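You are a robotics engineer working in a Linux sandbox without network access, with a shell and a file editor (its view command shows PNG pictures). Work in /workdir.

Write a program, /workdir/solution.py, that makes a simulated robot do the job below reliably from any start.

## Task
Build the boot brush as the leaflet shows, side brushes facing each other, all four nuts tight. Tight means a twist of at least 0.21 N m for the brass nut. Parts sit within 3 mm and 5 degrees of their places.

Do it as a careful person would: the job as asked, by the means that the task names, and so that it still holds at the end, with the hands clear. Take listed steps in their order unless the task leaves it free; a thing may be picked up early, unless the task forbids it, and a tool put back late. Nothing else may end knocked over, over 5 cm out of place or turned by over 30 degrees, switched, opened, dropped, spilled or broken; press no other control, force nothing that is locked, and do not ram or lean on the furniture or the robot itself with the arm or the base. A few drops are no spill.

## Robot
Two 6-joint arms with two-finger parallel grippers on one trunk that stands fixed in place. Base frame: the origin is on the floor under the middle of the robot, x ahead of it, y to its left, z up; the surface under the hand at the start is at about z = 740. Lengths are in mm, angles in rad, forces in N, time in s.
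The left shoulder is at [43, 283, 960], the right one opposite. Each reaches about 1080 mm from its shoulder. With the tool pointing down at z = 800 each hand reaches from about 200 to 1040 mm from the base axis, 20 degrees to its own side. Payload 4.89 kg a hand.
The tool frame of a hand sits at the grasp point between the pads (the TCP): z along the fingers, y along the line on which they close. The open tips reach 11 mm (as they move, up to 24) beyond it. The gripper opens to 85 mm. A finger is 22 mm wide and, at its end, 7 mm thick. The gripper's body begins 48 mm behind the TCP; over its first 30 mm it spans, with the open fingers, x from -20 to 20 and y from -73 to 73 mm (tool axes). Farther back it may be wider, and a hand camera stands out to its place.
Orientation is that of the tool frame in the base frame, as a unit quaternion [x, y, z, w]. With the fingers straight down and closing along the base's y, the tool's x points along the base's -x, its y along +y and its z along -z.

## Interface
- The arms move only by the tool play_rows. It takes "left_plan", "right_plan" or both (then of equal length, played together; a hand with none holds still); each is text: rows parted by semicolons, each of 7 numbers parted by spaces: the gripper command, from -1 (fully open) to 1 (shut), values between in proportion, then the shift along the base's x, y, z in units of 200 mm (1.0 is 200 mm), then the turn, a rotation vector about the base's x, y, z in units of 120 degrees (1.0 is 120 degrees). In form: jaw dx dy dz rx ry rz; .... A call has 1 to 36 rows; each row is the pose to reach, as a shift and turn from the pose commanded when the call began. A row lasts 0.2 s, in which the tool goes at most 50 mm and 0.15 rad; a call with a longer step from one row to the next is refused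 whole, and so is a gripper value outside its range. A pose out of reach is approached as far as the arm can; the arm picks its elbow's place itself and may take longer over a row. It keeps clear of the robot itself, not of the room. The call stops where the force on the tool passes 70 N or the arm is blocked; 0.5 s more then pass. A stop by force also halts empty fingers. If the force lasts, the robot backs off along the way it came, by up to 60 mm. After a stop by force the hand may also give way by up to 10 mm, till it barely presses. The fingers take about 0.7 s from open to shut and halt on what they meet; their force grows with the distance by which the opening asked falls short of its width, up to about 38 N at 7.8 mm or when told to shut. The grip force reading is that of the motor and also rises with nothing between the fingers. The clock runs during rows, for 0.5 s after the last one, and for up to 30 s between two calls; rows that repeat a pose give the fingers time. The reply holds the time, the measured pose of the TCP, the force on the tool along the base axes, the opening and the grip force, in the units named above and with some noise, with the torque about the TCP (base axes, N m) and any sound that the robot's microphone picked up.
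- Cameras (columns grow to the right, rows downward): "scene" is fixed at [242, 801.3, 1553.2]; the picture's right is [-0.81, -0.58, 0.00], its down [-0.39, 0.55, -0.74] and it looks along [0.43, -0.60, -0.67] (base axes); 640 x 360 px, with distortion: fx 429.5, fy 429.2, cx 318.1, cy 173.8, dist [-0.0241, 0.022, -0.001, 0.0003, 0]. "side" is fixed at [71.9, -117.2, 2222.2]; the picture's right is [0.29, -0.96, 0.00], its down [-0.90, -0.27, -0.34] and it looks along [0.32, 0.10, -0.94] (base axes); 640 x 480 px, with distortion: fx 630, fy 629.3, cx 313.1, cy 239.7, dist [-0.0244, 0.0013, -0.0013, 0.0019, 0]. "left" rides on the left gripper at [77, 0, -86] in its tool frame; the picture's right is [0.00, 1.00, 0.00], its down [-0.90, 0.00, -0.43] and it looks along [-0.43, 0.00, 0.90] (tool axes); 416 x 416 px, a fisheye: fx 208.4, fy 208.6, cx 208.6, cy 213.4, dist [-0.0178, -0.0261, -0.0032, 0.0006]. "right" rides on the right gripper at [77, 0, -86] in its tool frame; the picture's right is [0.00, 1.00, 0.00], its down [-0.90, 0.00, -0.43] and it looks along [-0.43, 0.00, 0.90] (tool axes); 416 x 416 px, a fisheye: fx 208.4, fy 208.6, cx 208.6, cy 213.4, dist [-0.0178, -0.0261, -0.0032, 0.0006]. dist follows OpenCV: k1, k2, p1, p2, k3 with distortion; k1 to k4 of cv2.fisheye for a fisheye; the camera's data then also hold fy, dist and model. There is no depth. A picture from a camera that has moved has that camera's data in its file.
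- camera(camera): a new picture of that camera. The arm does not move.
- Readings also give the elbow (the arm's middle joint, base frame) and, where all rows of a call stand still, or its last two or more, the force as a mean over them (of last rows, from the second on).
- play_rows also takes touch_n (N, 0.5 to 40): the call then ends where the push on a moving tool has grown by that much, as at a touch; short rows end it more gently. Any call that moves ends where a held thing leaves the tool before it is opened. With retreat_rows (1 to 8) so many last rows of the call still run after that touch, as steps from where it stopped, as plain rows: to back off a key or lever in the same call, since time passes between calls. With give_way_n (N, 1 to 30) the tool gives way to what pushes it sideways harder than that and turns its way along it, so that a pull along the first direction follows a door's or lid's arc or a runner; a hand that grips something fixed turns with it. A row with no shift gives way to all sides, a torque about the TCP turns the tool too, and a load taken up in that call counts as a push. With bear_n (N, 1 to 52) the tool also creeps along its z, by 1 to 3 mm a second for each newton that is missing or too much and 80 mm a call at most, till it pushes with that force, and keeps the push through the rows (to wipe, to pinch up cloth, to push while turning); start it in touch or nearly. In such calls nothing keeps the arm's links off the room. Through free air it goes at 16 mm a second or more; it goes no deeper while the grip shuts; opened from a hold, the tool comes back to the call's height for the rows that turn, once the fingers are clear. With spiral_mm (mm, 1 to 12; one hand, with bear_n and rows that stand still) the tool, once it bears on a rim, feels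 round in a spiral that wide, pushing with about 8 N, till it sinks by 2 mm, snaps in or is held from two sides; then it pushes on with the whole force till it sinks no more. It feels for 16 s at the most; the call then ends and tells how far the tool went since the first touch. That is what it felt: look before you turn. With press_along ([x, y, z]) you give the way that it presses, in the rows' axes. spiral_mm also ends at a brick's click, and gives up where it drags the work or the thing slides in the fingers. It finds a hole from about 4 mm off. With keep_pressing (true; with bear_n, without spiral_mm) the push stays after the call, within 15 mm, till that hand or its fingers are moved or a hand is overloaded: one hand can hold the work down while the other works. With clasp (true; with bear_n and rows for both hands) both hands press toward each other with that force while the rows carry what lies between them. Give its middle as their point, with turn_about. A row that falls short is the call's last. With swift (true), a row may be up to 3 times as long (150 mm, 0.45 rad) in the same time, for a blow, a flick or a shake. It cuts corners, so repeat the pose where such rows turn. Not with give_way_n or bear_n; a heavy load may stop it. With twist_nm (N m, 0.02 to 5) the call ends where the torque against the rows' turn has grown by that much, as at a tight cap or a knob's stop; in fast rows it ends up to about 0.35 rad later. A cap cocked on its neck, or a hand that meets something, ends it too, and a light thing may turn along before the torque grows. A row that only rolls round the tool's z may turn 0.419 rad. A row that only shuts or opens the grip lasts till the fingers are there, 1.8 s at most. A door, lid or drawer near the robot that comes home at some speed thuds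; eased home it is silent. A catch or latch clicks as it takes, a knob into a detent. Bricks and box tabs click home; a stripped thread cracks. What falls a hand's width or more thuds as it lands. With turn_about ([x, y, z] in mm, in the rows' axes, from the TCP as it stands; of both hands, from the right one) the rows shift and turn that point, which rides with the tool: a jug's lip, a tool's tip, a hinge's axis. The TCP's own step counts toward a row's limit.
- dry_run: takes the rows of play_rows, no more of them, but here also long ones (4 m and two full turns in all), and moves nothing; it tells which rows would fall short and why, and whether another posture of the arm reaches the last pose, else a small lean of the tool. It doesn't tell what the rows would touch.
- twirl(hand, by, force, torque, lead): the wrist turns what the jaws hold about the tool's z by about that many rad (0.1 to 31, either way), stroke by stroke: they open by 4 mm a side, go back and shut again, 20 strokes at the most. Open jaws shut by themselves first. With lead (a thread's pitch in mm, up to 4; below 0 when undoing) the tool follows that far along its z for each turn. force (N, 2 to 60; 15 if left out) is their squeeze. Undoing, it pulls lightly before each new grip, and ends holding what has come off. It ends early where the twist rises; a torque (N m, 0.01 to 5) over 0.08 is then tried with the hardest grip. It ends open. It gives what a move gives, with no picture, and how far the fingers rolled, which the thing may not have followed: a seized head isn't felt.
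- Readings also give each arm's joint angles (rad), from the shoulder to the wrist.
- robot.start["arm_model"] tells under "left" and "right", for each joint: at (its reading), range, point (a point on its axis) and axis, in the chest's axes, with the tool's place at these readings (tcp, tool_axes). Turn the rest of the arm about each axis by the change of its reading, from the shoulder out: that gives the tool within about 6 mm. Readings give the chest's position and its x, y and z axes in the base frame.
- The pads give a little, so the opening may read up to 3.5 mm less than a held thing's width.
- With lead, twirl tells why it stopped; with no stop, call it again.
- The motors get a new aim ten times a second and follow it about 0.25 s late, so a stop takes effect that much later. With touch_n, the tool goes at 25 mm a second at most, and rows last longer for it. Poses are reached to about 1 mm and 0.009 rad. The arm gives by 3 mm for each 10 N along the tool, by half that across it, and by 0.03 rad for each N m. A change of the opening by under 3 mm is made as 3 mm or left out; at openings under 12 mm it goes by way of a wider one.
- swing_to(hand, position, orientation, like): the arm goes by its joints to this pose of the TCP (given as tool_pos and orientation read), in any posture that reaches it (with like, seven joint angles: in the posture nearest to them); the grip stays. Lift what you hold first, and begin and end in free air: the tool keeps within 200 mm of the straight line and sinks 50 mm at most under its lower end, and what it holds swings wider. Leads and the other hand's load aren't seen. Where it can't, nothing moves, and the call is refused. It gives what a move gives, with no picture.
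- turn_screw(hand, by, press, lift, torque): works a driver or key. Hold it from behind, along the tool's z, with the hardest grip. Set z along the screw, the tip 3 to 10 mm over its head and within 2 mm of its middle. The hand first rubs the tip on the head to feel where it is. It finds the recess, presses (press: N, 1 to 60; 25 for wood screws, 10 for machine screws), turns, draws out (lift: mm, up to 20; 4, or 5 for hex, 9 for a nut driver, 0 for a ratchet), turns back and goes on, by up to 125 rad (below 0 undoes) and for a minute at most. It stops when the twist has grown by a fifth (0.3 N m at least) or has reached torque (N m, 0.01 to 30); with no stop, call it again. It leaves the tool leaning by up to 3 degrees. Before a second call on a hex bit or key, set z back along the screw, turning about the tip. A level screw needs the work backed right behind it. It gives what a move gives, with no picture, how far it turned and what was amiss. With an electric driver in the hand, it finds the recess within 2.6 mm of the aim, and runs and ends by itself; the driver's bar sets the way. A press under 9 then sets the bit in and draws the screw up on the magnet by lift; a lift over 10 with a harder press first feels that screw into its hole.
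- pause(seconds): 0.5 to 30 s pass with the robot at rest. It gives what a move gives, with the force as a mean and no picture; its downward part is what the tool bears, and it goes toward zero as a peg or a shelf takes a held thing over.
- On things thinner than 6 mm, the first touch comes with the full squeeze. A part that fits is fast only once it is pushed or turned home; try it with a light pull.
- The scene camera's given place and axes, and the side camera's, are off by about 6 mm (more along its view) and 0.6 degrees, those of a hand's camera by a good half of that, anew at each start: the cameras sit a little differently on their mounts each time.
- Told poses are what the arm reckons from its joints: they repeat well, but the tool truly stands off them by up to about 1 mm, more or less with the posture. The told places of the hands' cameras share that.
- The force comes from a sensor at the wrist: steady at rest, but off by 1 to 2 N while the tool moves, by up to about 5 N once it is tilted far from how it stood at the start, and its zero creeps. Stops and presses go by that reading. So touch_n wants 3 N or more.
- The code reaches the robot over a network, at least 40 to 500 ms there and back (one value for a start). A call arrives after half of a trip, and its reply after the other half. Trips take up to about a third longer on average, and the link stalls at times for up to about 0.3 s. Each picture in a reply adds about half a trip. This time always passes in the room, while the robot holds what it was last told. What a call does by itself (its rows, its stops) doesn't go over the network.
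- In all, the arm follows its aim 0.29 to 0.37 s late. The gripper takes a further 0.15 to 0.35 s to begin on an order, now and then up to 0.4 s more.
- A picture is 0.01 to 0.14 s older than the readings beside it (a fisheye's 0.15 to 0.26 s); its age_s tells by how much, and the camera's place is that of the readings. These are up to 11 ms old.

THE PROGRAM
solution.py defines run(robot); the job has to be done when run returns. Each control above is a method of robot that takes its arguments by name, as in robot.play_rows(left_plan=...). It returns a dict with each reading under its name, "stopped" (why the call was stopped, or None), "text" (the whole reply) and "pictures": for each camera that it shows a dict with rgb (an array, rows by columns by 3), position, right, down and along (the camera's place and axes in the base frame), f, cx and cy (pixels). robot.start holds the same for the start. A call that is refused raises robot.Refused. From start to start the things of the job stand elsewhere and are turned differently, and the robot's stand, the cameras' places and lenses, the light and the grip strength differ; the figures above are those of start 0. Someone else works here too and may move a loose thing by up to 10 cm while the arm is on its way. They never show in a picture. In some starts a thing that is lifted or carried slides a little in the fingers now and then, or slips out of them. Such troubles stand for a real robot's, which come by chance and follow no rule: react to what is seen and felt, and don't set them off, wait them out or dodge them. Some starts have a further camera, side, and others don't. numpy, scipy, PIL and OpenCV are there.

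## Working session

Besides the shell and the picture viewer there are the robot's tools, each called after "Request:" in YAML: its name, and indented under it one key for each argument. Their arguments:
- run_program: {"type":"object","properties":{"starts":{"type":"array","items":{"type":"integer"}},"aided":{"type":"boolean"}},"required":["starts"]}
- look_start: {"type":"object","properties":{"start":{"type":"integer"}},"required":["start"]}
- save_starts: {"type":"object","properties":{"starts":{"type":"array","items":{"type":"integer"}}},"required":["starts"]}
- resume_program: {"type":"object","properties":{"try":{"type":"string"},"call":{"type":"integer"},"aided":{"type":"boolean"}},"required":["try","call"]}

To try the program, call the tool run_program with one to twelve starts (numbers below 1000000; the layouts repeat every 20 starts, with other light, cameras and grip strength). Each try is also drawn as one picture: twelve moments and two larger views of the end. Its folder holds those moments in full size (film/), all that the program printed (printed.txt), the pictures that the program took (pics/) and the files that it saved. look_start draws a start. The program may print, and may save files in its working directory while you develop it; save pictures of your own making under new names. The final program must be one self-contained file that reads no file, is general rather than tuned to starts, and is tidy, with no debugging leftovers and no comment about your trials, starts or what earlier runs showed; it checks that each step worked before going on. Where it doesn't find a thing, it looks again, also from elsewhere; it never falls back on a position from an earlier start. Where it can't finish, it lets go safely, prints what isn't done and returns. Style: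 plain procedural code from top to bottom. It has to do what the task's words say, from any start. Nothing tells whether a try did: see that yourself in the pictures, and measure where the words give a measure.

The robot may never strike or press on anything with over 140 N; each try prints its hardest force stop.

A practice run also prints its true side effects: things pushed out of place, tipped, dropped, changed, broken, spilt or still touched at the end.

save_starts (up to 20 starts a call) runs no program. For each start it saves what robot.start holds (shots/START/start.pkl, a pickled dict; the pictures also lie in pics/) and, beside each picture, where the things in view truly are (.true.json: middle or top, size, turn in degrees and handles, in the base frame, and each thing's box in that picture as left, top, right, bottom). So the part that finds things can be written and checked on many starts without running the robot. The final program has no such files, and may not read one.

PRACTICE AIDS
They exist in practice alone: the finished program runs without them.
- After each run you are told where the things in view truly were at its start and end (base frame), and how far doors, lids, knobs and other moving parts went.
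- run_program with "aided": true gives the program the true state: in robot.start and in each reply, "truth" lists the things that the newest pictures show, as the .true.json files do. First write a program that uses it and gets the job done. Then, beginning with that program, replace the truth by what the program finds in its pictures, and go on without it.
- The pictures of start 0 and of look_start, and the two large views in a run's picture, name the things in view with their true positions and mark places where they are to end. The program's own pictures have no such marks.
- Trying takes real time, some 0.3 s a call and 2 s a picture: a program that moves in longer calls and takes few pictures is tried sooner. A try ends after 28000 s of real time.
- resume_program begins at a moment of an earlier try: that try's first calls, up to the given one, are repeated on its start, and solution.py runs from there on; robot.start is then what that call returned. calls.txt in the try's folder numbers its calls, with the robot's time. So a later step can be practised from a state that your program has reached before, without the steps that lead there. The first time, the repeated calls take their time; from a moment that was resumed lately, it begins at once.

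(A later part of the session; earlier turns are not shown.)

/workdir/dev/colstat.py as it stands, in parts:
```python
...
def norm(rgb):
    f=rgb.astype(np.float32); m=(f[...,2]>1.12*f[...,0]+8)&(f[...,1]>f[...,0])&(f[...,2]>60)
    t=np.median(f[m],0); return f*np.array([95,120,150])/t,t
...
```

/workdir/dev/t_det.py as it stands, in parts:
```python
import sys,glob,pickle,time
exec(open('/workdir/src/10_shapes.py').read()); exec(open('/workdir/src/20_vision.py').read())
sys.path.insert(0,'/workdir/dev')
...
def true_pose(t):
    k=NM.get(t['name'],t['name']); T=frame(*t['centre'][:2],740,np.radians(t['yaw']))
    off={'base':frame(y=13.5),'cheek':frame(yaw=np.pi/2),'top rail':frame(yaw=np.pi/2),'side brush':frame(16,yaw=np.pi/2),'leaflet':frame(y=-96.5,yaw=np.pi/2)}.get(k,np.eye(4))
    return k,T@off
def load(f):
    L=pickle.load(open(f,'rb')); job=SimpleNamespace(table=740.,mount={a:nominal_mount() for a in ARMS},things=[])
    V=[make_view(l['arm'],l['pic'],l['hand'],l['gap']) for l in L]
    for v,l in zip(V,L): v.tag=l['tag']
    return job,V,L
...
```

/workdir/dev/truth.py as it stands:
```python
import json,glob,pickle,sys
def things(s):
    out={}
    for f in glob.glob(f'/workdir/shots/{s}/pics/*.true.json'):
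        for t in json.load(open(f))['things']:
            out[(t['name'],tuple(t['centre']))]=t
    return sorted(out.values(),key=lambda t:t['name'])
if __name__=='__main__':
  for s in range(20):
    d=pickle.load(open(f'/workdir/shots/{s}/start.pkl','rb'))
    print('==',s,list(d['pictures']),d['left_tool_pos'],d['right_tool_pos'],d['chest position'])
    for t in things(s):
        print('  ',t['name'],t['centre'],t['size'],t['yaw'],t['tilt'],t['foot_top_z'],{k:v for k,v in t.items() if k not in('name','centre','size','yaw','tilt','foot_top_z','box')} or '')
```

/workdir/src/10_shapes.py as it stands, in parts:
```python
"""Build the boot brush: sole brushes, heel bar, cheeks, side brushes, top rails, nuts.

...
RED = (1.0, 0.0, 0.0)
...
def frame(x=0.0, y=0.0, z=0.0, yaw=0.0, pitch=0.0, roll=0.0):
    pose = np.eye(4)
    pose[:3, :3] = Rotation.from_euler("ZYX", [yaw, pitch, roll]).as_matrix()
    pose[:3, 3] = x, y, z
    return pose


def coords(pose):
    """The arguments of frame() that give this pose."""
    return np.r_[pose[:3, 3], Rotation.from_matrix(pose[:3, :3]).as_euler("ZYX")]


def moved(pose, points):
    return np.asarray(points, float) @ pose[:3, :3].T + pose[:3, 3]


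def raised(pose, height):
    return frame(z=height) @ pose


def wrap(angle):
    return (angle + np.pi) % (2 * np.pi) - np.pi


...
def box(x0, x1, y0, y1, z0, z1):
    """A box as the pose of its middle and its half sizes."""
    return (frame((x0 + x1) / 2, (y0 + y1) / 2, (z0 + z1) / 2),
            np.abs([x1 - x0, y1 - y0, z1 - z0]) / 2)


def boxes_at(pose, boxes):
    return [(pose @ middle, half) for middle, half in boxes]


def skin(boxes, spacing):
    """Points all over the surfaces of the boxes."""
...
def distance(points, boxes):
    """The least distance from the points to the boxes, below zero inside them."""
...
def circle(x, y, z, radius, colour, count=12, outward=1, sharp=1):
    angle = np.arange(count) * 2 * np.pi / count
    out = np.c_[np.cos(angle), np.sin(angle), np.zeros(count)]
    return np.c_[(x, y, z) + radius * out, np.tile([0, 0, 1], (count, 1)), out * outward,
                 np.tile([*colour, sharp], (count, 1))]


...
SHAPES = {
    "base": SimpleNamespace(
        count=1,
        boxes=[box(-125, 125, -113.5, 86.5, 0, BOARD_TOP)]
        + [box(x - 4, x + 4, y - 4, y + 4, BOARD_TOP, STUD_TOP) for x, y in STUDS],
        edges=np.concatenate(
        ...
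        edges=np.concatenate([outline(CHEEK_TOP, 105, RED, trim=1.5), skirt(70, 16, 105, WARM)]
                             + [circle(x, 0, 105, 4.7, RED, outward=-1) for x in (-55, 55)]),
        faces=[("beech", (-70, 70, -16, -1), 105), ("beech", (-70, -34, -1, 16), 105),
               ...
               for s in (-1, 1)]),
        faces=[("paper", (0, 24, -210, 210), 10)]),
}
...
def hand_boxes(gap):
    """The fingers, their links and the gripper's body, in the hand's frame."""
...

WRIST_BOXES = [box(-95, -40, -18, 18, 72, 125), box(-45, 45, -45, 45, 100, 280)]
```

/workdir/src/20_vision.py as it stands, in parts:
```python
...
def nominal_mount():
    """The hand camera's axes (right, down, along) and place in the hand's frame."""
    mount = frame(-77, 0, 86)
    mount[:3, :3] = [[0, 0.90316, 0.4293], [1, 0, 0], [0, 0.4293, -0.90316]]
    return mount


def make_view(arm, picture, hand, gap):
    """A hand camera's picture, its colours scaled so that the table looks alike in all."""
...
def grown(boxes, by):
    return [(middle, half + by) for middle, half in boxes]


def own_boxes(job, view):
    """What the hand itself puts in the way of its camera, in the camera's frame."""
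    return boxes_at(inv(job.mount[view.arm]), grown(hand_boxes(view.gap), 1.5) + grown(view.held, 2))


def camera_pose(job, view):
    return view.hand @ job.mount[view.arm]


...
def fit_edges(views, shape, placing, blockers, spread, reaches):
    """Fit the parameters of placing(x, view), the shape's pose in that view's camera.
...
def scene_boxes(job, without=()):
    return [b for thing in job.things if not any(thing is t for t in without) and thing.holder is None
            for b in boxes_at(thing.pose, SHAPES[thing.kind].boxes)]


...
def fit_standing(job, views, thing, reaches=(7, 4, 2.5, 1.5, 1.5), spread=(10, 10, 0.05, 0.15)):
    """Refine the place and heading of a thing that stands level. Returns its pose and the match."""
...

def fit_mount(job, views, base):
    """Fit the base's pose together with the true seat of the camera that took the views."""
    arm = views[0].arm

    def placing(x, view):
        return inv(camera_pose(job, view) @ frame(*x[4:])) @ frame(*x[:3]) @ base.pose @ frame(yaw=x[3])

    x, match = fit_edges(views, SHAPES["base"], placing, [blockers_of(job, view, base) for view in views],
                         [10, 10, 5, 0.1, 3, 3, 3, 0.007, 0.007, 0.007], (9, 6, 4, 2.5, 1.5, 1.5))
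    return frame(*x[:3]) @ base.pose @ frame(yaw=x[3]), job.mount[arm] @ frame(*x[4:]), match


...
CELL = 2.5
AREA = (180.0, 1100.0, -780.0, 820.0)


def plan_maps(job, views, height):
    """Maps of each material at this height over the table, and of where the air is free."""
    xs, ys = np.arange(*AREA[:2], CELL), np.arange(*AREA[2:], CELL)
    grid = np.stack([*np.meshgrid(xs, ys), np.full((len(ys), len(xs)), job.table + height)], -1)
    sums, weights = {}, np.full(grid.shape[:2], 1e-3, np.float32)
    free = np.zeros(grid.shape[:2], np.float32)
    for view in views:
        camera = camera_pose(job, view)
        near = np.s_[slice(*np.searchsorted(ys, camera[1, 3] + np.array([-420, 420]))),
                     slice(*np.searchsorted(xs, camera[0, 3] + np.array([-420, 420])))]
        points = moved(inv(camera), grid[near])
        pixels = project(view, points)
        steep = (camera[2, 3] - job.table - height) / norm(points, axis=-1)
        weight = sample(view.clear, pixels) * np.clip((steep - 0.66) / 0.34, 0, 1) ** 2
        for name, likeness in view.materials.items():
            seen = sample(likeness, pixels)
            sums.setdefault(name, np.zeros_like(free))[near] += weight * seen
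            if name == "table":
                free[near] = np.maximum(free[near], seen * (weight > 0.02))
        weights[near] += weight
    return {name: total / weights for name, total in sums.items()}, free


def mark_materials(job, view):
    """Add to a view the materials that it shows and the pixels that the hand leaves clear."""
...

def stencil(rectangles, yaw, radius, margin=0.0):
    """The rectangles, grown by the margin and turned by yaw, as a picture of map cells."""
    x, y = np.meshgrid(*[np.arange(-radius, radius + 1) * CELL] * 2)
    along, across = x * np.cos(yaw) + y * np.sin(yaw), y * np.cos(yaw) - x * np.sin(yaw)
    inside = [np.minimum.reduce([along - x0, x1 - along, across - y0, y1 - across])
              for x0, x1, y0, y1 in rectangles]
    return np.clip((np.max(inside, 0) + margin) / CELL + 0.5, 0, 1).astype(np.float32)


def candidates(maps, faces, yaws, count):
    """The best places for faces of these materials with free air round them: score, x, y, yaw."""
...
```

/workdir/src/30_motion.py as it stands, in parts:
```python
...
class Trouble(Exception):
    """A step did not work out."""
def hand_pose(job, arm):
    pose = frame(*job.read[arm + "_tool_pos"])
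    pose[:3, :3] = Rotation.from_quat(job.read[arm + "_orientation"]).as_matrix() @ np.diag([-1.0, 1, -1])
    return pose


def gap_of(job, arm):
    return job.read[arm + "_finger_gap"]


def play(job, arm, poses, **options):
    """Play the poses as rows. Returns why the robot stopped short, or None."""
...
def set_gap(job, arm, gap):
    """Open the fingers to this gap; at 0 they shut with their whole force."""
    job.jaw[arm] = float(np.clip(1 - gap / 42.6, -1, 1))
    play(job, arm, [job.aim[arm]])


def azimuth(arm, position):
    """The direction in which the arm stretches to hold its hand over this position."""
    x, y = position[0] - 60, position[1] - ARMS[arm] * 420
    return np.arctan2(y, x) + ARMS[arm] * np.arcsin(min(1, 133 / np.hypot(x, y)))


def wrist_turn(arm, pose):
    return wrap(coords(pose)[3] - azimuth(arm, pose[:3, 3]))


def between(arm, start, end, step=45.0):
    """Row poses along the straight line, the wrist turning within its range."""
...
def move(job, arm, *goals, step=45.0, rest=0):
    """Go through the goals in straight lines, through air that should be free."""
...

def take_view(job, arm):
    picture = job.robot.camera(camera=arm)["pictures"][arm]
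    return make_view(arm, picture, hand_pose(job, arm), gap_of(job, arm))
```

```bash
cd /workdir && python3 - <<'E'
s=open('src/10_shapes.py').read()
s=s.replace("""        faces=[("paper", (0, 24, -210, 210), 10)]),""","""        faces=[("paper", (0, 40, -210, 210), 22), ("table", (-18, -2, -210, 210), 0),
               ("table", (0, 50, 212, 230), 0), ("table", (0, 50, -230, -212), 0)]),""")
s=s.replace("""WRIST_BOXES = [box(-95, -40, -18, 18, 72, 125), box(-45, 45, -45, 45, 100, 280)]""",
"""WRIST_BOXES = [box(-93, -62, -16, 16, 74, 115), box(-62, -40, -8, 8, 90, 140), box(-45, 45, -45, 45, 100, 290)]""")
s=s.replace("circle(x, 0, 105, 4.7, RED, outward=-1)","circle(x, 0, 105, 4.7, RED, 20, -1)")
open('src/10_shapes.py','w').write(s)
s=open('src/20_vision.py').read()
s=s.replace('''def fit_mount(job''','''def fit_held(job, view, thing, reaches=(9, 5, 2.5, 1.5, 1.5)):
    """Refine the pose of a thing in the hand, where it can slide and swing between the pads."""
    def placing(x, _):
        return inv(job.mount[view.arm]) @ frame(*x) @ thing.pose

    x, match = fit_edges([view], SHAPES[thing.kind], placing, [finger_boxes(job, view)],
                         [2, 0.3, 1.0, 0.004, 0.01, 0.003], reaches)
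    return frame(*x) @ thing.pose, match


def fit_mount(job''')
s=s.replace('''def own_boxes(job, view):
    """What the hand itself puts in the way of its camera, in the camera's frame."""
    return boxes_at(inv(job.mount[view.arm]), grown(hand_boxes(view.gap), 1.5) + grown(view.held, 2))
''','''def finger_boxes(job, view):
    return boxes_at(inv(job.mount[view.arm]), grown(hand_boxes(view.gap), 1.5))


def own_boxes(job, view):
    """What the hand and its load put in the way of its camera, in the camera's frame."""
    return finger_boxes(job, view) + boxes_at(inv(job.mount[view.arm]), grown(view.held, 2))
''')
s+='''

def nearest_views(job, views, pose, count=3):
    return sorted(views, key=lambda view: norm((camera_pose(job, view) @ frame(z=80) - pose)[:2, 3]))[:count]


def overlaps(job, thing):
    """Whether the thing would stand inside another one."""
    others = scene_boxes(job, [thing])
    return distance(skin(boxes_at(thing.pose, grown(SHAPES[thing.kind].boxes, -2)), 6), others) < 0


def find_things(job, views):
    """Add to the known things those of the kit that the views show and that are still missing."""
    for view in views:
        mark_materials(job, view)
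    maps = {}
    for kind, shape in SHAPES.items():
        missing = shape.count - sum(thing.kind == kind for thing in job.things)
        if not missing:
            continue
        for _, _, height in shape.faces:
            if height not in maps:
                maps[height] = plan_maps(job, views, height)
        found = []
        for score, x, y, yaw in candidates(maps, shape.faces, np.radians(shape.yaws), shape.count + 4):
            for flip in shape.flips if score > 0.08 else []:
                thing = SimpleNamespace(kind=kind, pose=frame(x, y, job.table, yaw) @ flip, holder=None, seat=None)
                if not overlaps(job, thing):
                    thing.pose, match = fit_standing(job, nearest_views(job, views, thing.pose), thing)
                    found.append((match * score ** 0.3, match, thing))
        for _, match, thing in sorted(found, key=lambda entry: -entry[0]):
            if missing and match > 0.45 and not overlaps(job, thing):
                job.things.append(thing)
                missing -= 1
'''
open('src/20_vision.py','w').write(s)
s=open('src/10_shapes.py').read()
s=s.replace('''"base": SimpleNamespace(
        count=1,''','''"base": SimpleNamespace(
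        count=1, yaws=range(0, 180, 3), flips=[np.eye(4), frame(y=-27, yaw=np.pi)],''')
for k,n,y in (('sole brush',3,'range(0, 180, 5)'),('heel bar',1,'range(0, 180, 4)'),('cheek',2,'range(0, 360, 5)'),('side brush',2,'range(0, 360, 6)'),('top rail',2,'range(0, 180, 4)'),('nut',4,'[0]'),('leaflet',1,'range(-30, 31, 2)')):
    s=s.replace('''"%s": SimpleNamespace(
        count=%d,'''%(k,n),'''"%s": SimpleNamespace(
        count=%d, yaws=%s, flips=%s,'''%(k,n,y,'[np.eye(4), frame(yaw=np.pi)]' if k=='cheek' else '[np.eye(4)]'))
open('src/10_shapes.py','w').write(s)
E
cat > dev/t_find.py <<'E'
exec(open('/workdir/dev/t_det.py').read().split("if __name__")[0])
SYM={'sole brush':np.pi,'heel bar':np.pi,'top rail':np.pi,'nut':1e-9}
def score_things(job,T):
    out=[]
    for k,P in T:
        c=[t for t in job.things if t.kind==k]
        if not c: out.append(k+' MISSING'); continue
        t=min(c,key=lambda t:norm((t.pose-P)[:2,3])); e=coords(inv(P)@t.pose); p=SYM.get(k,2*np.pi)
        a=np.degrees((e[3]+p/2)%p-p/2); d=norm(e[:2])
        if d>5 or abs(a)>3: out.append('%s d%.0f a%.0f'%(k,d,a))
    return out
if __name__=='__main__':
  for f in sorted(glob.glob('/workdir/runs/008_*/log.pkl')):
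    job,V,L=load(f); s=f.split('start')[1].split('/')[0]; T=[true_pose(t) for t in things(s)]
    t0=time.time(); find_things(job,[v for v in V if v.tag=='survey'])
    print(s,len(job.things),score_things(job,T),round(time.time()-t0,1),[coords(t.pose)[:4] for t in job.things if t.kind=='leaflet'])
E
python3 dev/t_find.py
```

```text
0 14 ['leaflet MISSING', 'heel bar d5 a0', 'sole brush d4 a4', 'top rail d861 a32', 'top rail d7 a0'] 18.5 []
1 15 ['leaflet MISSING', 'nut d5 a-0', 'nut d5 a0', 'heel bar d7 a-0', 'side brush d6 a1', 'sole brush d6 a-0', 'sole brush d5 a0', 'top rail d6 a0', 'top rail d6 a0', 'cheek d6 a-1'] 17.3 []
15 15 ['leaflet MISSING'] 13.3 []
2 15 ['base d7 a-1', 'leaflet MISSING', 'nut d5 a-0', 'nut d5 a-0', 'nut d7 a-0', 'heel bar d9 a0', 'side brush d8 a-0', 'sole brush d7 a-1', 'sole brush d9 a-1', 'sole brush d9 a0', 'top rail d9 a0', 'cheek d6 a1'] 11.3 []
3 15 ['leaflet MISSING', 'heel bar d5 a-0', 'sole brush d5 a1', 'sole brush d6 a-1', 'top rail d6 a-0'] 11.4 []
8 15 ['nut d5 a-0', 'heel bar d5 a-0', 'side brush d5 a-1', 'sole brush d6 a-1'] 11.3 []
```

```bash
cd /workdir && cat > dev/t_find2.py <<'E'
exec(open('/workdir/dev/t_find.py').read().rsplit("if __name__",1)[0])
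for s in sys.argv[2:]:
    job,V,L=load('/workdir/runs/008_start%s/log.pkl'%s); T=[true_pose(t) for t in things(s)]
    base=SimpleNamespace(kind='base',pose=[P for k,P in T if k=='base'][0],holder=None); job.things=[base]
    for arm in ARMS: base.pose,job.mount[arm],m=fit_mount(job,[v for v in V if v.tag=='calib' and v.arm==arm],base)
    sv=[v for v in V if v.tag=='survey']
    for v in sv: mark_materials(job,v)
    for k in sys.argv[1].split(','):
        sh=SHAPES[k]; maps={h:plan_maps(job,sv,h) for h in {fc[2] for fc in sh.faces}}
        print(s,k,[coords(P)[[0,1,3]] for kk,P in T if kk==k])
        for sc,x,y,yaw in candidates(maps,sh.faces,np.radians(sh.yaws),sh.count+3):
            t=SimpleNamespace(kind=k,pose=frame(x,y,740,yaw),holder=None)
            P,m=fit_standing(job,nearest_views(job,sv,t.pose),t)
            print('   %.2f'%sc,x,y,round(yaw,2),'->',coords(P)[[0,1,3]],'%.2f'%m,overlaps(job,t))
E
python3 dev/t_find2.py "leaflet,top rail" 0 2
```

```text
0 leaflet [array([793.51,  88.32,   0.02])]
   0.70 717.5 -380.0 -0.52 -> [ 727.35 -375.52   -0.6 ] 0.15 False
   0.70 730.0 -357.5 -0.52 -> [ 738.21 -359.79   -0.6 ] 0.13 False
   0.68 742.5 -335.0 -0.52 -> [ 752.2  -337.     -0.59] 0.16 False
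   0.64 705.0 -402.5 -0.52 -> [ 707.81 -404.41   -0.6 ] 0.16 False
0 top rail [array([ 730.  , -399.  ,    0.96]), array([901.  , 450.  ,  -1.62])]
   0.94 727.5 -400.0 0.98 -> [ 729.08 -399.41    0.97] 1.00 False
   0.91 900.0 450.0 1.54 -> [899.51 449.42   1.52] 1.00 False
   0.66 742.5 -377.5 0.98 -> [ 740.08 -383.9     0.97] 0.68 False
   0.65 712.5 -422.5 0.98 -> [ 718.3  -414.98    0.97] 0.69 False
   0.65 897.5 425.0 1.54 -> [898.58 430.71   1.52] 0.67 False
2 leaflet [array([709.63,  46.95,   0.05])]
   0.54 330.0 347.5 -0.14 -> [336.7  332.24  -0.15] 0.09 True
   0.54 335.0 372.5 -0.14 -> [339.73 367.18  -0.09] 0.14 True
   0.54 337.5 397.5 -0.14 -> [341.67 389.39  -0.09] 0.13 True
   0.54 340.0 422.5 -0.14 -> [343.72 413.31  -0.09] 0.14 True
2 top rail [array([ 404.  , -315.  ,   -2.86]), array([635.  , 562.  ,   2.91])]
   0.95 405.0 -315.0 0.28 -> [ 403.64 -315.53    0.29] 0.99 False
   0.94 632.5 562.5 2.93 -> [634.05 561.42   2.91] 1.00 False
   0.68 657.5 555.0 2.93 -> [651.99 557.3    2.91] 0.69 False
   0.67 380.0 -322.5 0.28 -> [ 385.25 -321.01    0.29] 0.67 False
   0.67 607.5 567.5 2.93 -> [615.56 565.7    2.91] 0.69 False
```

```bash
cd /workdir && python3 - <<'E'
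s=open('src/20_vision.py').read()
a=s.index('def stencil(')
s=s[:a]+'''def stencil(rectangles, yaw, x, y, margin):
    """How far each of the cells x, y lies in the rectangles, grown by the margin and turned by yaw."""
    along, across = x * np.cos(yaw) + y * np.sin(yaw), y * np.cos(yaw) - x * np.sin(yaw)
    inside = [np.minimum.reduce([along - x0, x1 - along, across - y0, y1 - across])
              for x0, x1, y0, y1 in rectangles]
    return np.clip((np.max(inside, 0) + margin) / CELL + 0.5, 0, 1).astype(np.float32)


def candidates(maps, shape):
    """The places where the maps look most like the shape from above: score, x, y, yaw."""
    rectangles = [face[1] for face in shape.faces]
    radius = int(max(np.hypot(max(-r[0], r[1]), max(-r[2], r[3])) for r in rectangles) / CELL) + 7
    cells = np.meshgrid(*[np.arange(-radius, radius + 1) * CELL] * 2)
    free = maps[min(face[2] for face in shape.faces)][1]
    best, best_yaw = np.zeros_like(free), np.zeros_like(free)

    def mean_under(image, mask):
        return np.maximum(cv2.filter2D(image, -1, mask / mask.sum(), borderType=cv2.BORDER_CONSTANT), 0)

    for yaw in np.radians(shape.yaws):
        shares = [mean_under(maps[height][0][material], stencil([bounds], yaw, *cells, -1.5))
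                  for material, bounds, height in shape.faces]
        score = np.sqrt(np.min(shares, 0) * np.mean(shares, 0))
        if all(face[0] != "table" for face in shape.faces):
            score *= mean_under(free, stencil(rectangles, yaw, *cells, 10) - stencil(rectangles, yaw, *cells, 2.5)) ** 2
        best_yaw[score > best] = yaw
        best = np.maximum(best, score)
    found = []
    for _ in range(shape.count + 3):
        at = np.unravel_index(best.argmax(), best.shape)
        x, y = GRID[0][at], GRID[1][at]
        found.append((best[at], x, y, best_yaw[at]))
        best *= 1 - stencil(rectangles, best_yaw[at], GRID[0] - x, GRID[1] - y, 10)
    return found


def nearest_views(job, views, pose, count=3):
    return sorted(views, key=lambda view: norm((camera_pose(job, view) @ frame(z=80) - pose)[:2, 3]))[:count]


def overlaps(job, thing):
    """Whether the thing would stand inside another one."""
    others = scene_boxes(job, [thing])
    return distance(skin(boxes_at(thing.pose, grown(SHAPES[thing.kind].boxes, -2)), 6), others) < 0


def missing(job, kind):
    return SHAPES[kind].count - sum(thing.kind == kind for thing in job.things)


def find_things(job, views, kinds):
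    """Add to the known things those of these kinds that are missing and that the views show."""
    shapes = {kind: SHAPES[kind] for kind in kinds if missing(job, kind)}
    for view in views:
        mark_materials(job, view)
    maps = {height: plan_maps(job, views, height)
            for height in {face[2] for shape in shapes.values() for face in shape.faces}}
    found = []
    for kind, shape in shapes.items():
        for score, x, y, yaw in candidates(maps, shape):
            for flip in shape.flips:
                thing = SimpleNamespace(kind=kind, pose=frame(x, y, job.table, yaw) @ flip, holder=None, seat=None)
                if score > 0.1 and not overlaps(job, thing):
                    thing.pose, match = fit_standing(job, nearest_views(job, views, thing.pose), thing)
                    found.append((match * score ** 0.3, thing))
    for merit, thing in sorted(found, key=lambda entry: -entry[0]):
        if merit > 0.35 and missing(job, thing.kind) and not overlaps(job, thing):
            job.things.append(thing)
'''
s=s.replace('''AREA = (180.0, 1100.0, -780.0, 820.0)
''','''GRID = np.meshgrid(np.arange(180, 1100, CELL), np.arange(-780, 820, CELL))
''')
s=s.replace('''    xs, ys = np.arange(*AREA[:2], CELL), np.arange(*AREA[2:], CELL)
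    grid = np.stack([*np.meshgrid(xs, ys), np.full((len(ys), len(xs)), job.table + height)], -1)
''','''    xs, ys = GRID[0][0], GRID[1][:, 0]
    grid = np.stack([*GRID, np.full(GRID[0].shape, job.table + height)], -1)
''')
open('src/20_vision.py','w').write(s)
s=open('dev/t_find.py').read()
s=s.replace("t0=time.time(); find_things(job,[v for v in V if v.tag=='survey'])","""t0=time.time(); sv=[v for v in V if v.tag=='survey']; find_things(job,sv,['base']); base=job.things[0]
    for arm in ARMS: base.pose,job.mount[arm],m=fit_mount(job,[v for v in V if v.tag=='calib' and v.arm==arm],base)
    find_things(job,sv,SHAPES)""").replace("d>5 or abs(a)>3","d>2.5 or abs(a)>2")
s=s.replace("if __name__","""_c=candidates
def candidates(maps,shape):
    r=_c(maps,shape); print('    ',[k for k in SHAPES if SHAPES[k] is shape][0],np.array([c[0] for c in r]),end=''); return r
if __name__""").replace("    print(s,len","    print('\\n',s,len")
open('dev/t_find.py','w').write(s)
E
python3 dev/t_find.py
```

```text
  File "/workdir/dev/t_find.py", line 1
    exec(open('/workdir/dev/t_det.py').read().split("_c=candidates
                                                    ^
SyntaxError: unterminated string literal (detected at line 1)
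```

```bash
cd /workdir && python3 - <<'E'
s=open('dev/t_find.py').read()
a=s.index("SYM=")
s="exec(open('/workdir/dev/t_det.py').read().rsplit('if __na'+'me__',1)[0])\n"+s[a:]
open('dev/t_find.py','w').write(s)
E
python3 dev/t_find.py
```

```text
     base [0.94 0.25 0.25 0.23]     sole brush [0.84 0.84 0.84 0.31 0.29 0.27]     heel bar [0.98 0.95 0.5  0.44]     cheek [0.65 0.6  0.29 0.25 0.24]     side brush [0.88 0.85 0.18 0.18 0.16]     top rail [0.94 0.91 0.48 0.34 0.33]     nut [0.81 0.8  0.79 0.62 0.05 0.04 0.04]     leaflet [0.79 0.64 0.63 0.62]
 0 16 ['sole brush d3 a4'] 11.4 [array([793.69,  88.22, 740.  ,   0.01])]
     base [0.9  0.25 0.22 0.2 ]     sole brush [0.87 0.86 0.86 0.29 0.29 0.28]     heel bar [0.98 0.91 0.9  0.44]     cheek [0.8  0.34 0.33 0.26 0.25]     side brush [0.88 0.87 0.17 0.17 0.17]     top rail [0.96 0.93 0.41 0.34 0.32]     nut [0.81 0.8  0.79 0.77 0.05 0.04 0.04]     leaflet [0.72 0.66 0.62 0.54]
 1 16 [] 11.7 [array([866.52, -50.13, 740.  ,   0.06])]
     base [0.91 0.26 0.21 0.2 ]     sole brush [0.87 0.85 0.85 0.3  0.3  0.28]     heel bar [0.97 0.94 0.89 0.49]     cheek [0.76 0.62 0.24 0.23 0.22]     side brush [0.92 0.86 0.2  0.2  0.17]     top rail [0.95 0.94 0.41 0.35 0.35]     nut [0.83 0.81 0.81 0.77 0.06 0.04 0.04]     leaflet [0.76 0.54 0.54 0.54]
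 15 16 ['leaflet d3 a0'] 11.6 [array([844.13,  65.53, 740.  ,   0.02])]
     base [0.94 0.27 0.25 0.25]     sole brush [0.85 0.85 0.83 0.3  0.29 0.28]     heel bar [0.97 0.96 0.91 0.46]     cheek [0.72 0.52 0.31 0.23 0.22]     side brush [0.86 0.84 0.18 0.17 0.16]     top rail [0.95 0.94 0.51 0.35 0.35]     nut [0.8  0.78 0.77 0.74 0.05 0.04 0.04]     leaflet [0.76 0.65 0.64 0.55]
 2 16 ['leaflet d4 a0'] 12.3 [array([709.37,  43.35, 740.  ,   0.05])]
     base [0.94 0.24 0.23 0.23]     sole brush [0.84 0.82 0.81 0.27 0.27 0.27]     heel bar [0.95 0.91 0.89 0.43]     cheek [0.63 0.39 0.35 0.34 0.31]     side brush [0.84 0.8  0.22 0.18 0.18]     top rail [0.95 0.95 0.47 0.35 0.34]     nut [0.83 0.8  0.65 0.63 0.05 0.04 0.03]     leaflet [0.78 0.65 0.64 0.62]
 3 16 [] 12.8 [array([748.38, 121.25, 740.  ,   0.07])]
     base [0.92 0.28 0.23 0.23]     sole brush [0.87 0.86 0.7  0.28 0.27 0.27]     heel bar [0.96 0.92 0.85 0.41]     cheek [0.48 0.4  0.23 0.22 0.2 ]     side brush [0.89 0.82 0.2  0.18 0.17]     top rail [0.94 0.88 0.46 0.34 0.32]     nut [0.8  0.78 0.7  0.64 0.05 0.04 0.04]     leaflet [0.76 0.66 0.64 0.51]
 8 16 [] 13.2 [array([857.54,  56.36, 740.  ,  -0.11])]
```

```bash
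cd /workdir && python3 - <<'E'
s=open('src/30_motion.py').read()
a=s.index('def take_view(')
s=s[:a]+'''def held_by(job, arm):
    return next((thing for thing in job.things if thing.holder == arm), None)


def load_boxes(job, arm):
    thing = held_by(job, arm)
    return boxes_at(thing.pose, SHAPES[thing.kind].boxes) if thing else []


def take_view(job, arm):
    picture = job.robot.camera(camera=arm)["pictures"][arm]
    view = make_view(arm, picture, hand_pose(job, arm), gap_of(job, arm))
    view.held = load_boxes(job, arm)
    return view


# ---------------------------------------------------------------- keeping clear

def in_reach(arm, pose, spare=15):
    wrist = moved(pose, (0, 0, 242)) - (60, ARMS[arm] * 420, 960)
    out = np.sqrt(max(wrist[0] ** 2 + wrist[1] ** 2 - 133 ** 2, 0)) - 100
    return 200 < np.hypot(out, wrist[2]) < 817 - spare and abs(wrist_turn(arm, pose)) < 2.85


def hand_skin(gap, load=()):
    return np.r_[skin(hand_boxes(gap) + list(load), 6), skin(WRIST_BOXES, 9)]


FOREARM_SKIN = skin([box(-160, 45, -55, 190, 182, 300)], 20)


def clearance(arm, pose, points, obstacles):
    """The least distance of the hand's points and of the forearm from the obstacles, 60 at most."""
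    forearm = frame(*moved(pose, (0, 0, 242)), azimuth(arm, pose[:3, 3])) @ frame(z=-242)
    points = np.r_[moved(pose, points), moved(forearm, FOREARM_SKIN * (1, ARMS[arm], 1))]
    low, high = points.min(0) - 60, points.max(0) + 60
    least = 60.0
    for middle, half in obstacles:
        extent = np.abs(middle[:3, :3]) @ half
        if (middle[:3, 3] + extent > low).all() and (middle[:3, 3] - extent < high).all():
            near = points[(np.abs(points - middle[:3, 3]) < extent + least).all(1)]
            if len(near):
                least = min(least, distance(near, [(middle, half)]))
    return least


def at_height(pose, z):
    return raised(pose, z - pose[2, 3])


def travel(job, arm, goal, rest=0, margin=20):
    """Go up, across and down to the goal, by the lowest way that keeps clear of everything."""
    start, obstacles = job.aim[arm], scene_boxes(job)
    points = hand_skin(gap_of(job, arm), load_boxes(job, arm))
    for z in np.arange(max(start[2, 3], goal[2, 3]), job.table + 480, 15):
        first, last = at_height(start, z), at_height(goal, z)
        for x in (np.inf, 700, 550, 400):
            route = [first, *(frame(min(0, x - p[0, 3])) @ p for p in (first, last) if p[0, 3] > x), last]
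            across = [pose for a, b in zip(route, route[1:]) for pose in between(arm, a, b, 25)]
            if (all(in_reach(arm, pose, 5) for pose in route)
                    and all(clearance(arm, pose, points, obstacles) > margin for pose in across)):
                return move(job, arm, *route, goal, rest=rest)
    raise Trouble(f"no clear way for the {arm} hand")


def park(job, arm):
    goal = frame(480, ARMS[arm] * 520, job.table + 310)
    if norm((job.aim[arm] - goal)[:3, 3]) > 5:
        travel(job, arm, goal)


def make_room(job, arm):
    """Take the other hand out of this one's way."""
    park(job, next(other for other in ARMS if other != arm))


def lower(job, arm, goal, force, step=2.0):
    """Go slowly to the goal and stop at a touch. Returns how far above the goal the hand is."""
    play(job, arm, between(arm, job.aim[arm], goal, step), touch_n=force)
    return hand_pose(job, arm)[2, 3] - goal[2, 3]
'''
open('src/30_motion.py','w').write(s)
E
cat > src/40_job.py <<'E'


# ---------------------------------------------------------------- looking round

def thing_of(job, kind):
    return next(thing for thing in job.things if thing.kind == kind)


def survey(job, shift=0.0):
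    """Pictures of the whole table from above, by both hands."""
    views = []
    for arm, side in ARMS.items():
        make_room(job, arm)
        for x, y in ((470, 520), (750, 520), (750, 300), (730, 90), (470, 90), (470, 300)):
            travel(job, arm, frame(x - shift, side * (y - shift), job.table + 315), rest=2)
            views.append(take_view(job, arm))
    return views


def calibrate(job, arm):
    """Find how the camera sits on the hand, from views all round the base."""
    base, views = thing_of(job, "base"), []
    x, y, _ = moved(base.pose, (0, -13, 0))
    make_room(job, arm)
    for yaw, back, height, pitch in ((-2, 0, 210, 0), (-1, 20, 260, 0.3), (0, 0, 210, 0), (0, 90, 220, -0.45),
                                     (1, 20, 260, 0.3), (2, 0, 210, 0)):
        pose = frame(x, y, job.table + height, yaw + azimuth(arm, (x, y))) @ frame(-back, pitch=pitch)
        if in_reach(arm, pose):
            travel(job, arm, pose, rest=3)
            views.append(take_view(job, arm))
    pose, mount, match = fit_mount(job, views, base)
    if match < 0.7:
        raise Trouble("the base does not look as it should")
    base.pose, job.mount[arm] = pose, mount


# ---------------------------------------------------------------- picking up

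# grip: the hand's place on the part. width: what lies between the fingers. turns: the
# headings of the hand on the part. entry: how far over its seat the part first meets its
# guides. short: how far over its seat the fingers have to let it go. guides: points that
# have to line up.
HANDLING = {
    "sole brush": SimpleNamespace(grip=(0, 0, 28), back=8, width=36, turns=(0, 180), entry=12, short=0, guides=35),
    "heel bar": SimpleNamespace(grip=(0, 0, 32), back=0, width=16, turns=(0, 180), entry=16, short=0, guides=45),
    "cheek": SimpleNamespace(grip=(0, -8.5, 99), back=0, width=15, turns=(0, 180), entry=132, short=0, guides=55),
    "side brush": SimpleNamespace(grip=(0, 0, 61), back=0, width=72, turns=(90, 270), entry=60, short=17, guides=36),
    "top rail": SimpleNamespace(grip=(0, 0, 25.5), back=0, width=32, turns=(0, 180), entry=27, short=0, guides=55),
    "nut": SimpleNamespace(grip=(0, 0, 26.5), back=0, width=30, turns=range(0, 360, 45), entry=19, short=0, guides=0),
}


def grips(kind):
    how = HANDLING[kind]
    return [frame(*how.grip, np.radians(turn)) @ frame(how.back) for turn in how.turns]


def open_gap(kind):
    """The opening with which the fingers go down round a part."""
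    return 27 if kind == "cheek" else min(85, HANDLING[kind].width + 14)


def room_at(job, arm, pose, gap, load=(), without=()):
    """The hand's clearance on its way straight down to the pose; below zero if it is out of reach."""
    if not (in_reach(arm, pose) and in_reach(arm, raised(pose, 60))):
        return -50
    points, obstacles = hand_skin(gap, load), scene_boxes(job, without)
    return min(clearance(arm, raised(pose, height), points, obstacles) for height in (0, 30, 60, 100))


def look_at(job, arm, thing, poses):
    """Measure where a thing stands from those of the poses that the hand can take."""
    views, points = [], hand_skin(gap_of(job, arm), load_boxes(job, arm))
    for pose in poses:
        if in_reach(arm, pose) and clearance(arm, pose, points, scene_boxes(job)) > 20:
            travel(job, arm, pose, rest=3)
            views.append(take_view(job, arm))
    if not views:
        raise Trouble(f"no view of the {thing.kind}")
    pose, match = fit_standing(job, views, thing)
    if match < 0.55:
        raise Trouble(f"the {thing.kind} is not where it was")
    put_at(job, thing, pose)


def put_at(job, thing, pose):
    """Note a thing's new pose; what is built on the base goes along with it."""
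    if thing.kind == "base":
        for other in job.things:
            if other.seat is not None:
                other.pose = pose @ inv(thing.pose) @ other.pose
    thing.pose = pose


def pick(job, arm, thing, grip):
    how = HANDLING[thing.kind]
    make_room(job, arm)
    set_gap(job, arm, 85)
    above = raised(thing.pose @ grip, 65)
    look_at(job, arm, thing, [above @ frame(60, z=30), above @ frame(z=60), above])
    goal = thing.pose @ grip
    travel(job, arm, raised(goal, 65))
    set_gap(job, arm, open_gap(thing.kind))
    if lower(job, arm, goal, 6, 4) > 2:
        raise Trouble(f"the fingers met something on their way down to the {thing.kind}")
    land(job, arm, goal, [(0, 0, 0)], 0.5)
    set_gap(job, arm, 0)
    if abs(gap_of(job, arm) - how.width) > 3.5:
        raise Trouble(f"the fingers did not close on the {thing.kind}")
    held = inv(hand_pose(job, arm)) @ thing.pose
    thing.pose, thing.holder = frame(held[0, 3] + how.back, 0, held[2, 3] + how.grip[2]) @ inv(grip), arm
    move(job, arm, raised(goal, 25), step=15, rest=2)
    measure_load(job, arm)


def measure_load(job, arm):
    thing = held_by(job, arm)
    thing.pose, match = fit_held(job, take_view(job, arm), thing)


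# ---------------------------------------------------------------- fitting a part

def land(job, arm, goal, points, within):
    """Come down on the goal again and again till these points of the hand are within so much of it."""
    aim = goal
    for attempt in range(10):
        move(job, arm, *[raised(aim, 3)] * (attempt > 0), aim, rest=1)
        miss = (moved(hand_pose(job, arm), points) - moved(goal, points))[:, :2]
        if norm(miss, axis=1).max() < within * (1 + 0.1 * attempt):
            break
        error = coords(hand_pose(job, arm)) - coords(goal)
        aim = frame(*(coords(aim) - 0.4 * np.r_[error[:2], 0, wrap(error[3]), 0, 0]))


def search_pattern(guides):
    """Shifts of a part to try in turn, nearest first."""
    shifts = [frame()]
    for radius, count in ((0.6, 6), (1.2, 10), (1.8, 14)):
        shifts += [frame(radius * np.cos(a), radius * np.sin(a)) for a in np.arange(count) * 2 * np.pi / count]
        if guides:
            shifts += [frame(yaw=sign * radius / guides) for sign in (-1, 1)]
    return shifts


def enter(job, arm, thing, seat):
    """Feel the held part onto its guides with light touches, lifting it between them."""
    how = HANDLING[thing.kind]
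    guides = moved(thing.pose, [(-how.guides, 0, 0), (how.guides, 0, 0)])
    for shift in search_pattern(how.guides):
        goal = seat @ shift @ frame(z=how.entry + 1.5) @ inv(thing.pose)
        land(job, arm, goal, guides, 0.25)
        start = job.aim[arm]
        for depth in (3.5, 5.5, 7.5):
            play(job, arm, [raised(start, -depth)] * 2)
            if (hand_pose(job, arm) - job.aim[arm])[2, 3] > 1.3:
                break
        else:
            return
        move(job, arm, start)
    raise Trouble(f"the {thing.kind} did not go on")


def seat_pose(job, seat):
    return thing_of(job, "base").pose @ seat


def place(job, arm, thing, seat):
    how, base = HANDLING[thing.kind], thing_of(job, "base")

    def over(height):
        return seat_pose(job, seat) @ frame(z=height) @ inv(thing.pose)

    high = over(max(STUD_TOP + 25 - seat[2, 3], how.entry + 25))
    look_at(job, arm, base, [high @ frame(y=45), high])
    move(job, arm, over(how.entry + 12), step=25, rest=3)
    view = take_view(job, arm)
    target = base
    if thing.kind == "side brush":
        target = min((t for t in job.things if t.kind == "cheek"), key=lambda t: norm((t.pose - over(0))[:2, 3]))
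    pose, match = fit_standing(job, [view], target, (2.5, 1.5, 1.5), (1, 1, 0.05, 0.005))
    goal = pose @ inv(target.pose) @ seat_pose(job, seat)
    if target is not base:
        goal = pose @ frame(0, 5.5, 45)
    put_at(job, target, pose)
    enter(job, arm, thing, goal)
    end = at_height(job.aim[arm], over(how.short)[2, 3])
    if lower(job, arm, raised(end, -2), 8) > 3.5:
        raise Trouble(f"the {thing.kind} did not go all the way down")
    set_gap(job, arm, how.width + 5)
    thing.pose, thing.holder, thing.seat = goal, None, seat
    move(job, arm, raised(job.aim[arm], 45), step=15)


def fit_nut(job, arm, thing, seat):
    how, base = HANDLING[thing.kind], thing_of(job, "base")

    def over(height):
        return seat_pose(job, seat) @ frame(z=height) @ inv(thing.pose)

    high = over(how.entry + 25)
    look_at(job, arm, base, [high @ frame(y=45), high @ frame(45), high])
    land(job, arm, over(how.entry + 2), [thing.pose[:3, 3]], 0.25)
    lower(job, arm, over(how.entry - 6), 3, 0.7)
    for _ in range(6):
        job.read = job.robot.twirl(hand=arm, by=31, lead=1.25, torque=0.3)
        job.aim[arm] = hand_pose(job, arm)
        if job.read["stopped"]:
            break
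    job.jaw[arm] = 1 - gap_of(job, arm) / 42.6
    thing.pose, thing.holder, thing.seat = seat_pose(job, seat), None, seat
    move(job, arm, raised(job.aim[arm], 45), step=15)


def choose(job, kind, seats):
    """The loose part, the arm, the grip and the seat that leave the hand most room."""
    how, ways = HANDLING[kind], []
    spins = {"cheek": [0], "side brush": [0], "nut": range(0, 360, 90)}.get(kind, [0, 180])
    for arm in ARMS:
        for grip in grips(kind):
            ends = []
            for index, seat in enumerate(seats):
                for spin in spins:
                    turned = seat @ frame(yaw=np.radians(spin))
                    end = seat_pose(job, turned) @ frame(z=how.short) @ grip
                    if in_reach(arm, raised(end, how.entry + 30 - how.short)):
                        room = room_at(job, arm, end, how.width + 5)
                        ends.append((min(room, 8) - abs(wrist_turn(arm, end)), index, turned))
            for thing in job.things:
                if ends and thing.kind == kind and thing.seat is None:
                    start = thing.pose @ grip
                    room = room_at(job, arm, start, open_gap(kind), without=[thing])
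                    merit, index, turned = max(ends, key=lambda end: end[0])
                    if room > 3:
                        merit += min(room, 20) - abs(wrist_turn(arm, start)) - abs(start[1, 3] - ARMS[arm] * 300) / 100
                        ways.append((merit, thing, arm, grip, index, turned))
    return max(ways, key=lambda way: way[0])[1:] if ways else None


STEPS = [
    ("sole brush", [frame(0, 0, BOARD_TOP)]),
    ("sole brush", [frame(0, y, BOARD_TOP) for y in (-52, 52)]),
    ("heel bar", [frame(0, -97, BOARD_TOP)]),
    ("cheek", [frame(100 * side, 0, BOARD_TOP, side * np.pi / 2) for side in (-1, 1)]),
    ("side brush", [frame(94.5 * side, 0, BOARD_TOP + 45, side * np.pi / 2) for side in (-1, 1)]),
    ("top rail", [frame(100 * side, 0, BOARD_TOP + 105, np.pi / 2) for side in (-1, 1)]),
    ("nut", [frame(x, y, BOARD_TOP + 113) for x, y in STUDS]),
]


def run(robot):
    job = SimpleNamespace(robot=robot, read=robot.start, table=740.0, things=[],
                          mount={arm: nominal_mount() for arm in ARMS}, jaw={arm: -1.0 for arm in ARMS})
    job.aim = {arm: hand_pose(job, arm) for arm in ARMS}
    for arm in ARMS:
        move(job, arm, at_height(job.aim[arm], max(job.aim[arm][2, 3], job.table + 315)))
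    views = survey(job)
    find_things(job, views, ["base"])
    for arm in reversed(ARMS):
        calibrate(job, arm)
    find_things(job, views, SHAPES)
    for kind, seats in STEPS:
        seats = list(seats)
        while seats:
            thing, arm, grip, index, seat = choose(job, kind, seats)
            pick(job, arm, thing, grip)
            (fit_nut if kind == "nut" else place)(job, arm, thing, seat)
            del seats[index]
    for arm in ARMS:
        park(job, arm)
E
cat > dev/wrap.py <<'E'


# ---- dev logging
import pickle, traceback, copy
np.set_printoptions(suppress=True, precision=2, linewidth=220)
_V = []
_J = []
def _log(*a):
    j = _J[0] if _J else None
    print('[%4.0f]' % (j.read['time_s'] if j else 0), *a)
def _c(P):
    c = coords(P); c[3:] = np.degrees(c[3:]); return c
def _wrap(name, after=None, before=None):
    f = globals()[name]
    def g(*a, **k):
        if not _J and hasattr(a[0], 'robot'): _J.append(a[0])
        s = before(*a, **k) if before else None
        r = f(*a, **k)
        if after: after(r, s, *a, **k)
        return r
    globals()[name] = g
def _view(r, s, job, arm):
    r.id = len(_V); r.time = job.read['time_s']; r.things = copy.deepcopy(job.things)
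    v = copy.copy(r); v.rgb = np.clip(r.rgb, 0, 255).astype(np.uint8); v.fits = r.fits = []; _V.append(v)
_wrap('take_view', _view)
def _fs(r, s, job, views, thing, *a, **k):
    if _FIND: return
    for v in views: v.fits.append((thing.kind, r[0], False))
    _log('  fit', thing.kind, 'v', [v.id for v in views], 'd', _c(inv(thing.pose) @ r[0])[:4], 'm %.2f' % r[1])
_FIND = []
_wrap('fit_standing', _fs)
def _fh(r, s, job, view, thing, *a, **k):
    view.fits.append((thing.kind, r[0], True))
    _log('  held', thing.kind, 'v', view.id, 'd', _c(r[0] @ inv(thing.pose)), 'm %.2f' % r[1], 'gap', view.gap)
_wrap('fit_held', _fh)
def _ft(r, s, job, *a):
    _FIND.clear(); _log('found', [(t.kind, *(int(round(v)) for v in _c(t.pose)[[0, 1, 3]])) for t in job.things if not any(t is u for u in s)], 'missing', [k for k in SHAPES if missing(job, k)])
_wrap('find_things', _ft, lambda job, *a: _FIND.append(1) or list(job.things))
_wrap('fit_mount', lambda r, s, job, views, base: _log('mount', views[0].arm, len(views), _c(r[0])[:4], _c(inv(nominal_mount()) @ r[1]), '%.2f' % r[2]))
_wrap('pick', None, lambda job, arm, t, grip: _log('PICK', arm, t.kind, _c(t.pose)[[0, 1, 3]], 'grip', _c(grip)[3].round()))
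_wrap('place', lambda r, s, job, arm, t, seat: _log('PLACED', t.kind), lambda job, arm, t, seat: _log('PLACE', arm, t.kind, _c(seat)[:4]))
_wrap('lower', lambda r, s, job, arm, *a, **k: _log('  lower left %.1f' % r, 'F', job.read[arm + '_wrist_force'], 'stop' if job.read['stopped'] else ''))
_N = [0]
def _play(r, s, job, arm, poses, **k):
    _N[0] += 1
    if r and 'as was asked' not in r: _log('  STOP', r)
    if _ENTER and len(poses) == 2 and poses[0] is poses[1] and not _LAND:
        e = (hand_pose(job, arm) - job.aim[arm])[:3, 3]
        _ENTER.append('z%.1f sag%.1f F%s' % (hand_pose(job, arm)[2, 3] - _ENTER[0], e[2], np.round(job.read.get(arm + '_mean force', [0]), 1)))
_ENTER = []; _LAND = []
_wrap('play', _play)
def _land(r, s, job, arm, goal, points, within):
    _LAND.clear()
    if len(_ENTER) > 1: _log('     probe', *_ENTER[1:]); del _ENTER[1:]
    _log('    land n', _N[0] - s, _c(inv(goal) @ hand_pose(job, arm)))
_wrap('land', _land, lambda *a: _LAND.append(1) or _N[0])
def _e0(job, arm, thing, seat):
    _ENTER[:] = [(seat @ frame(z=HANDLING[thing.kind].entry) @ inv(thing.pose))[2, 3]]
def _e1(*a):
    _log('     probe', *_ENTER[1:], 'IN'); _ENTER.clear()
_wrap('enter', _e1, _e0)
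_run = run
class _R:
    def __init__(s, r): s.r = r
    def __getattr__(s, n):
        if n != 'twirl': return getattr(s.r, n)
        def tw(**k):
            r = s.r.twirl(**k); a = k['hand']
            _log('  twirl', k, r[a + '_tool_pos'], r[a + '_wrist_force'], r[a + '_finger_gap'], '|', r['stopped'], '|', [l for l in r['text'].split('\n') if not l.startswith(('left', 'right', 'chest', 'time'))], [k for k in r if not k.startswith(('left', 'right', 'chest', 'time'))])
            return r
        return tw
def run(robot):
    try: _run(_R(robot))
    except Exception: print(traceback.format_exc()[-900:])
    finally:
        if _J: pickle.dump(dict(views=_V, mount=_J[0].mount, things=_J[0].things), open('log.pkl', 'wb'))
        print('\n' * 3 + ' ' * 2500)
E
cat > dev/build.sh <<'E'
cd /workdir; cat src/*.py > solution.py; [ "$1" = final ] || cat dev/wrap.py >> solution.py; python3 -c "exec(open('/workdir/solution.py').read())" && wc -l solution.py
E
sh dev/build.sh
```

```text
1018 solution.py
```

Request:
run_program:
  starts: [0]

```text
start 0: the program ran to its end; ended at 156 s after 84 calls; force stops 0; side effects: boot sole is still touched; picture: runs/010_start0/film.png
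truly, at the start (base frame, mm): boot brush base middle [633.0, 89.0, 817.0], turned -90.0 degrees; sole brush middle [448.0, 237.0, 760.0], turned 97.0 degrees; sole brush middle [612.0, 318.0, 760.0], turned -88.0 degrees; sole brush middle [705.0, 301.0, 760.0], turned 5.0 degrees; heel bar middle [668.0, 477.0, 757.0], turned 135.0 degrees; wooden cheek middle [662.0, -230.0, 792.0], turned 98.0 degrees; side brush middle [479.0, -174.0, 769.0], turned 114.0 degrees; top rail middle [730.0, -399.0, 744.0], turned -35.0 degrees; wooden cheek middle [507.0, 377.0, 792.0], turned -55.0 degrees; side brush middle [722.0, -149.0, 769.0], turned 103.0 degrees; top rail middle [901.0, 450.0, 744.0], turned 177.0 degrees; brass nut middle [476.0, -306.0, 747.0], turned 42.0 degrees; brass nut middle [594.0, -163.0, 747.0], turned -101.0 degrees; brass nut middle [478.0, -3.0, 747.0], turned -80.0 degrees; brass nut middle [497.0, -56.0, 747.0], turned -21.0 degrees; boot brush leaflet middle [890.0, 90.0, 873.0], turned -89.0 degrees
truly, at the end (base frame, mm): boot brush base middle [633.0, 89.0, 817.0], turned -90.0 degrees; sole brush middle [448.0, 237.0, 760.0], turned 97.0 degrees; sole brush middle [612.0, 318.0, 760.0], turned -88.0 degrees; sole brush middle [647.0, 89.0, 785.0], turned -90.0 degrees; heel bar middle [668.0, 477.0, 757.0], turned 135.0 degrees; wooden cheek middle [662.0, -230.0, 792.0], turned 98.0 degrees; side brush middle [479.0, -174.0, 769.0], turned 114.0 degrees; top rail middle [730.0, -399.0, 744.0], turned -35.0 degrees; wooden cheek middle [507.0, 377.0, 792.0], turned -55.0 degrees; side brush middle [722.0, -149.0, 769.0], turned 103.0 degrees; top rail middle [901.0, 450.0, 744.0], turned 177.0 degrees; brass nut middle [476.0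, -306.0, 747.0], turned 42.0 degrees; brass nut middle [594.0, -163.0, 747.0], turned -101.0 degrees; brass nut middle [478.0, -3.0, 747.0], turned -80.0 degrees; brass nut middle [497.0, -56.0, 747.0], turned -21.0 degrees; boot brush leaflet middle [890.0, 90.0, 873.0], turned -89.0 degrees
```

```bash
cd /workdir && cat runs/010_start0/printed.txt | cut -c1-260 | grep -v '^\s*$'
```

```text
[  40] found [('base', 644, 86, -90)] missing ['sole brush', 'heel bar', 'cheek', 'side brush', 'top rail', 'nut', 'leaflet']
[  68] mount right 6 [646.58  89.11 739.75 -90.25] [ 1.04 -1.15 -7.2  -0.29  0.16  0.02] 0.97
[ 102] mount left 6 [646.92  89.49 740.24 -90.33] [ 1.48  2.14 -0.6   0.2   0.31 -0.02] 0.97
[ 102] found [('heel bar', 667, 477, 135), ('top rail', 729, -399, 55), ('top rail', 900, 450, 87), ('sole brush', 611, 318, 91), ('nut', 475, -306, 0), ('nut', 496, -56, 0), ('nut', 477, -3, 0), ('sole brush', 705, 301, 5), ('cheek', 506, 377, 35), ('nut', 59
[ 102] PICK left sole brush [705.46 301.16   4.8 ] grip 0.0
[ 123]   fit sole brush v [24, 25, 26] d [-1.67  0.04 -0.    0.43] m 0.94
[ 130]   lower left -0.2 F [0.1, 0.2, 0.2] 
[ 131]     land n 1 [-0.05  0.01 -0.    0.16  0.    0.  ]
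[ 134]   held sole brush v 27 d [ 0.85 -0.02  0.34  0.02  0.08 -0.  ] m 0.68 gap 36.0
[ 134] PLACE left sole brush [ 0.  0. 22.  0.]
[ 142]   fit base v [28, 29] d [ 0.35 -0.05 -0.   -0.06] m 0.99
[ 145]   fit base v [30] d [-0.4   0.22  0.01  0.18] m 0.92
[ 150]     land n 4 [ 0.04 -0.08 -0.61 -0.09 -0.08 -0.  ]
[ 154]      probe z-2.3 sag-0.3 F[0] z-4.2 sag-0.2 F[0] z-6.4 sag-0.4 F[0] IN
[ 156]   lower left 4.1 F [0.2, -0.2, 0.9] stop
Traceback (most recent call last):
  File "solution.py", line 1014, in run
    try: _run(_R(robot))
         ~~~~^^^^^^^^^^^
  File "solution.py", line 938, in run
    (fit_nut if kind == "nut" else place)(job, arm, thing, seat)
    ~~~~~~~~~~~~~~~~~~~~~~~~~~~~~~~~~~~~~^^^^^^^^^^^^^^^^^^^^^^^
  File "solution.py", line 959, in g
    r = f(*a, **k)
  File "solution.py", line 860, in place
    raise Trouble(f"the {thing.kind} did not go all the way down")
<run_path>.Trouble: the sole brush did not go all the way down
```

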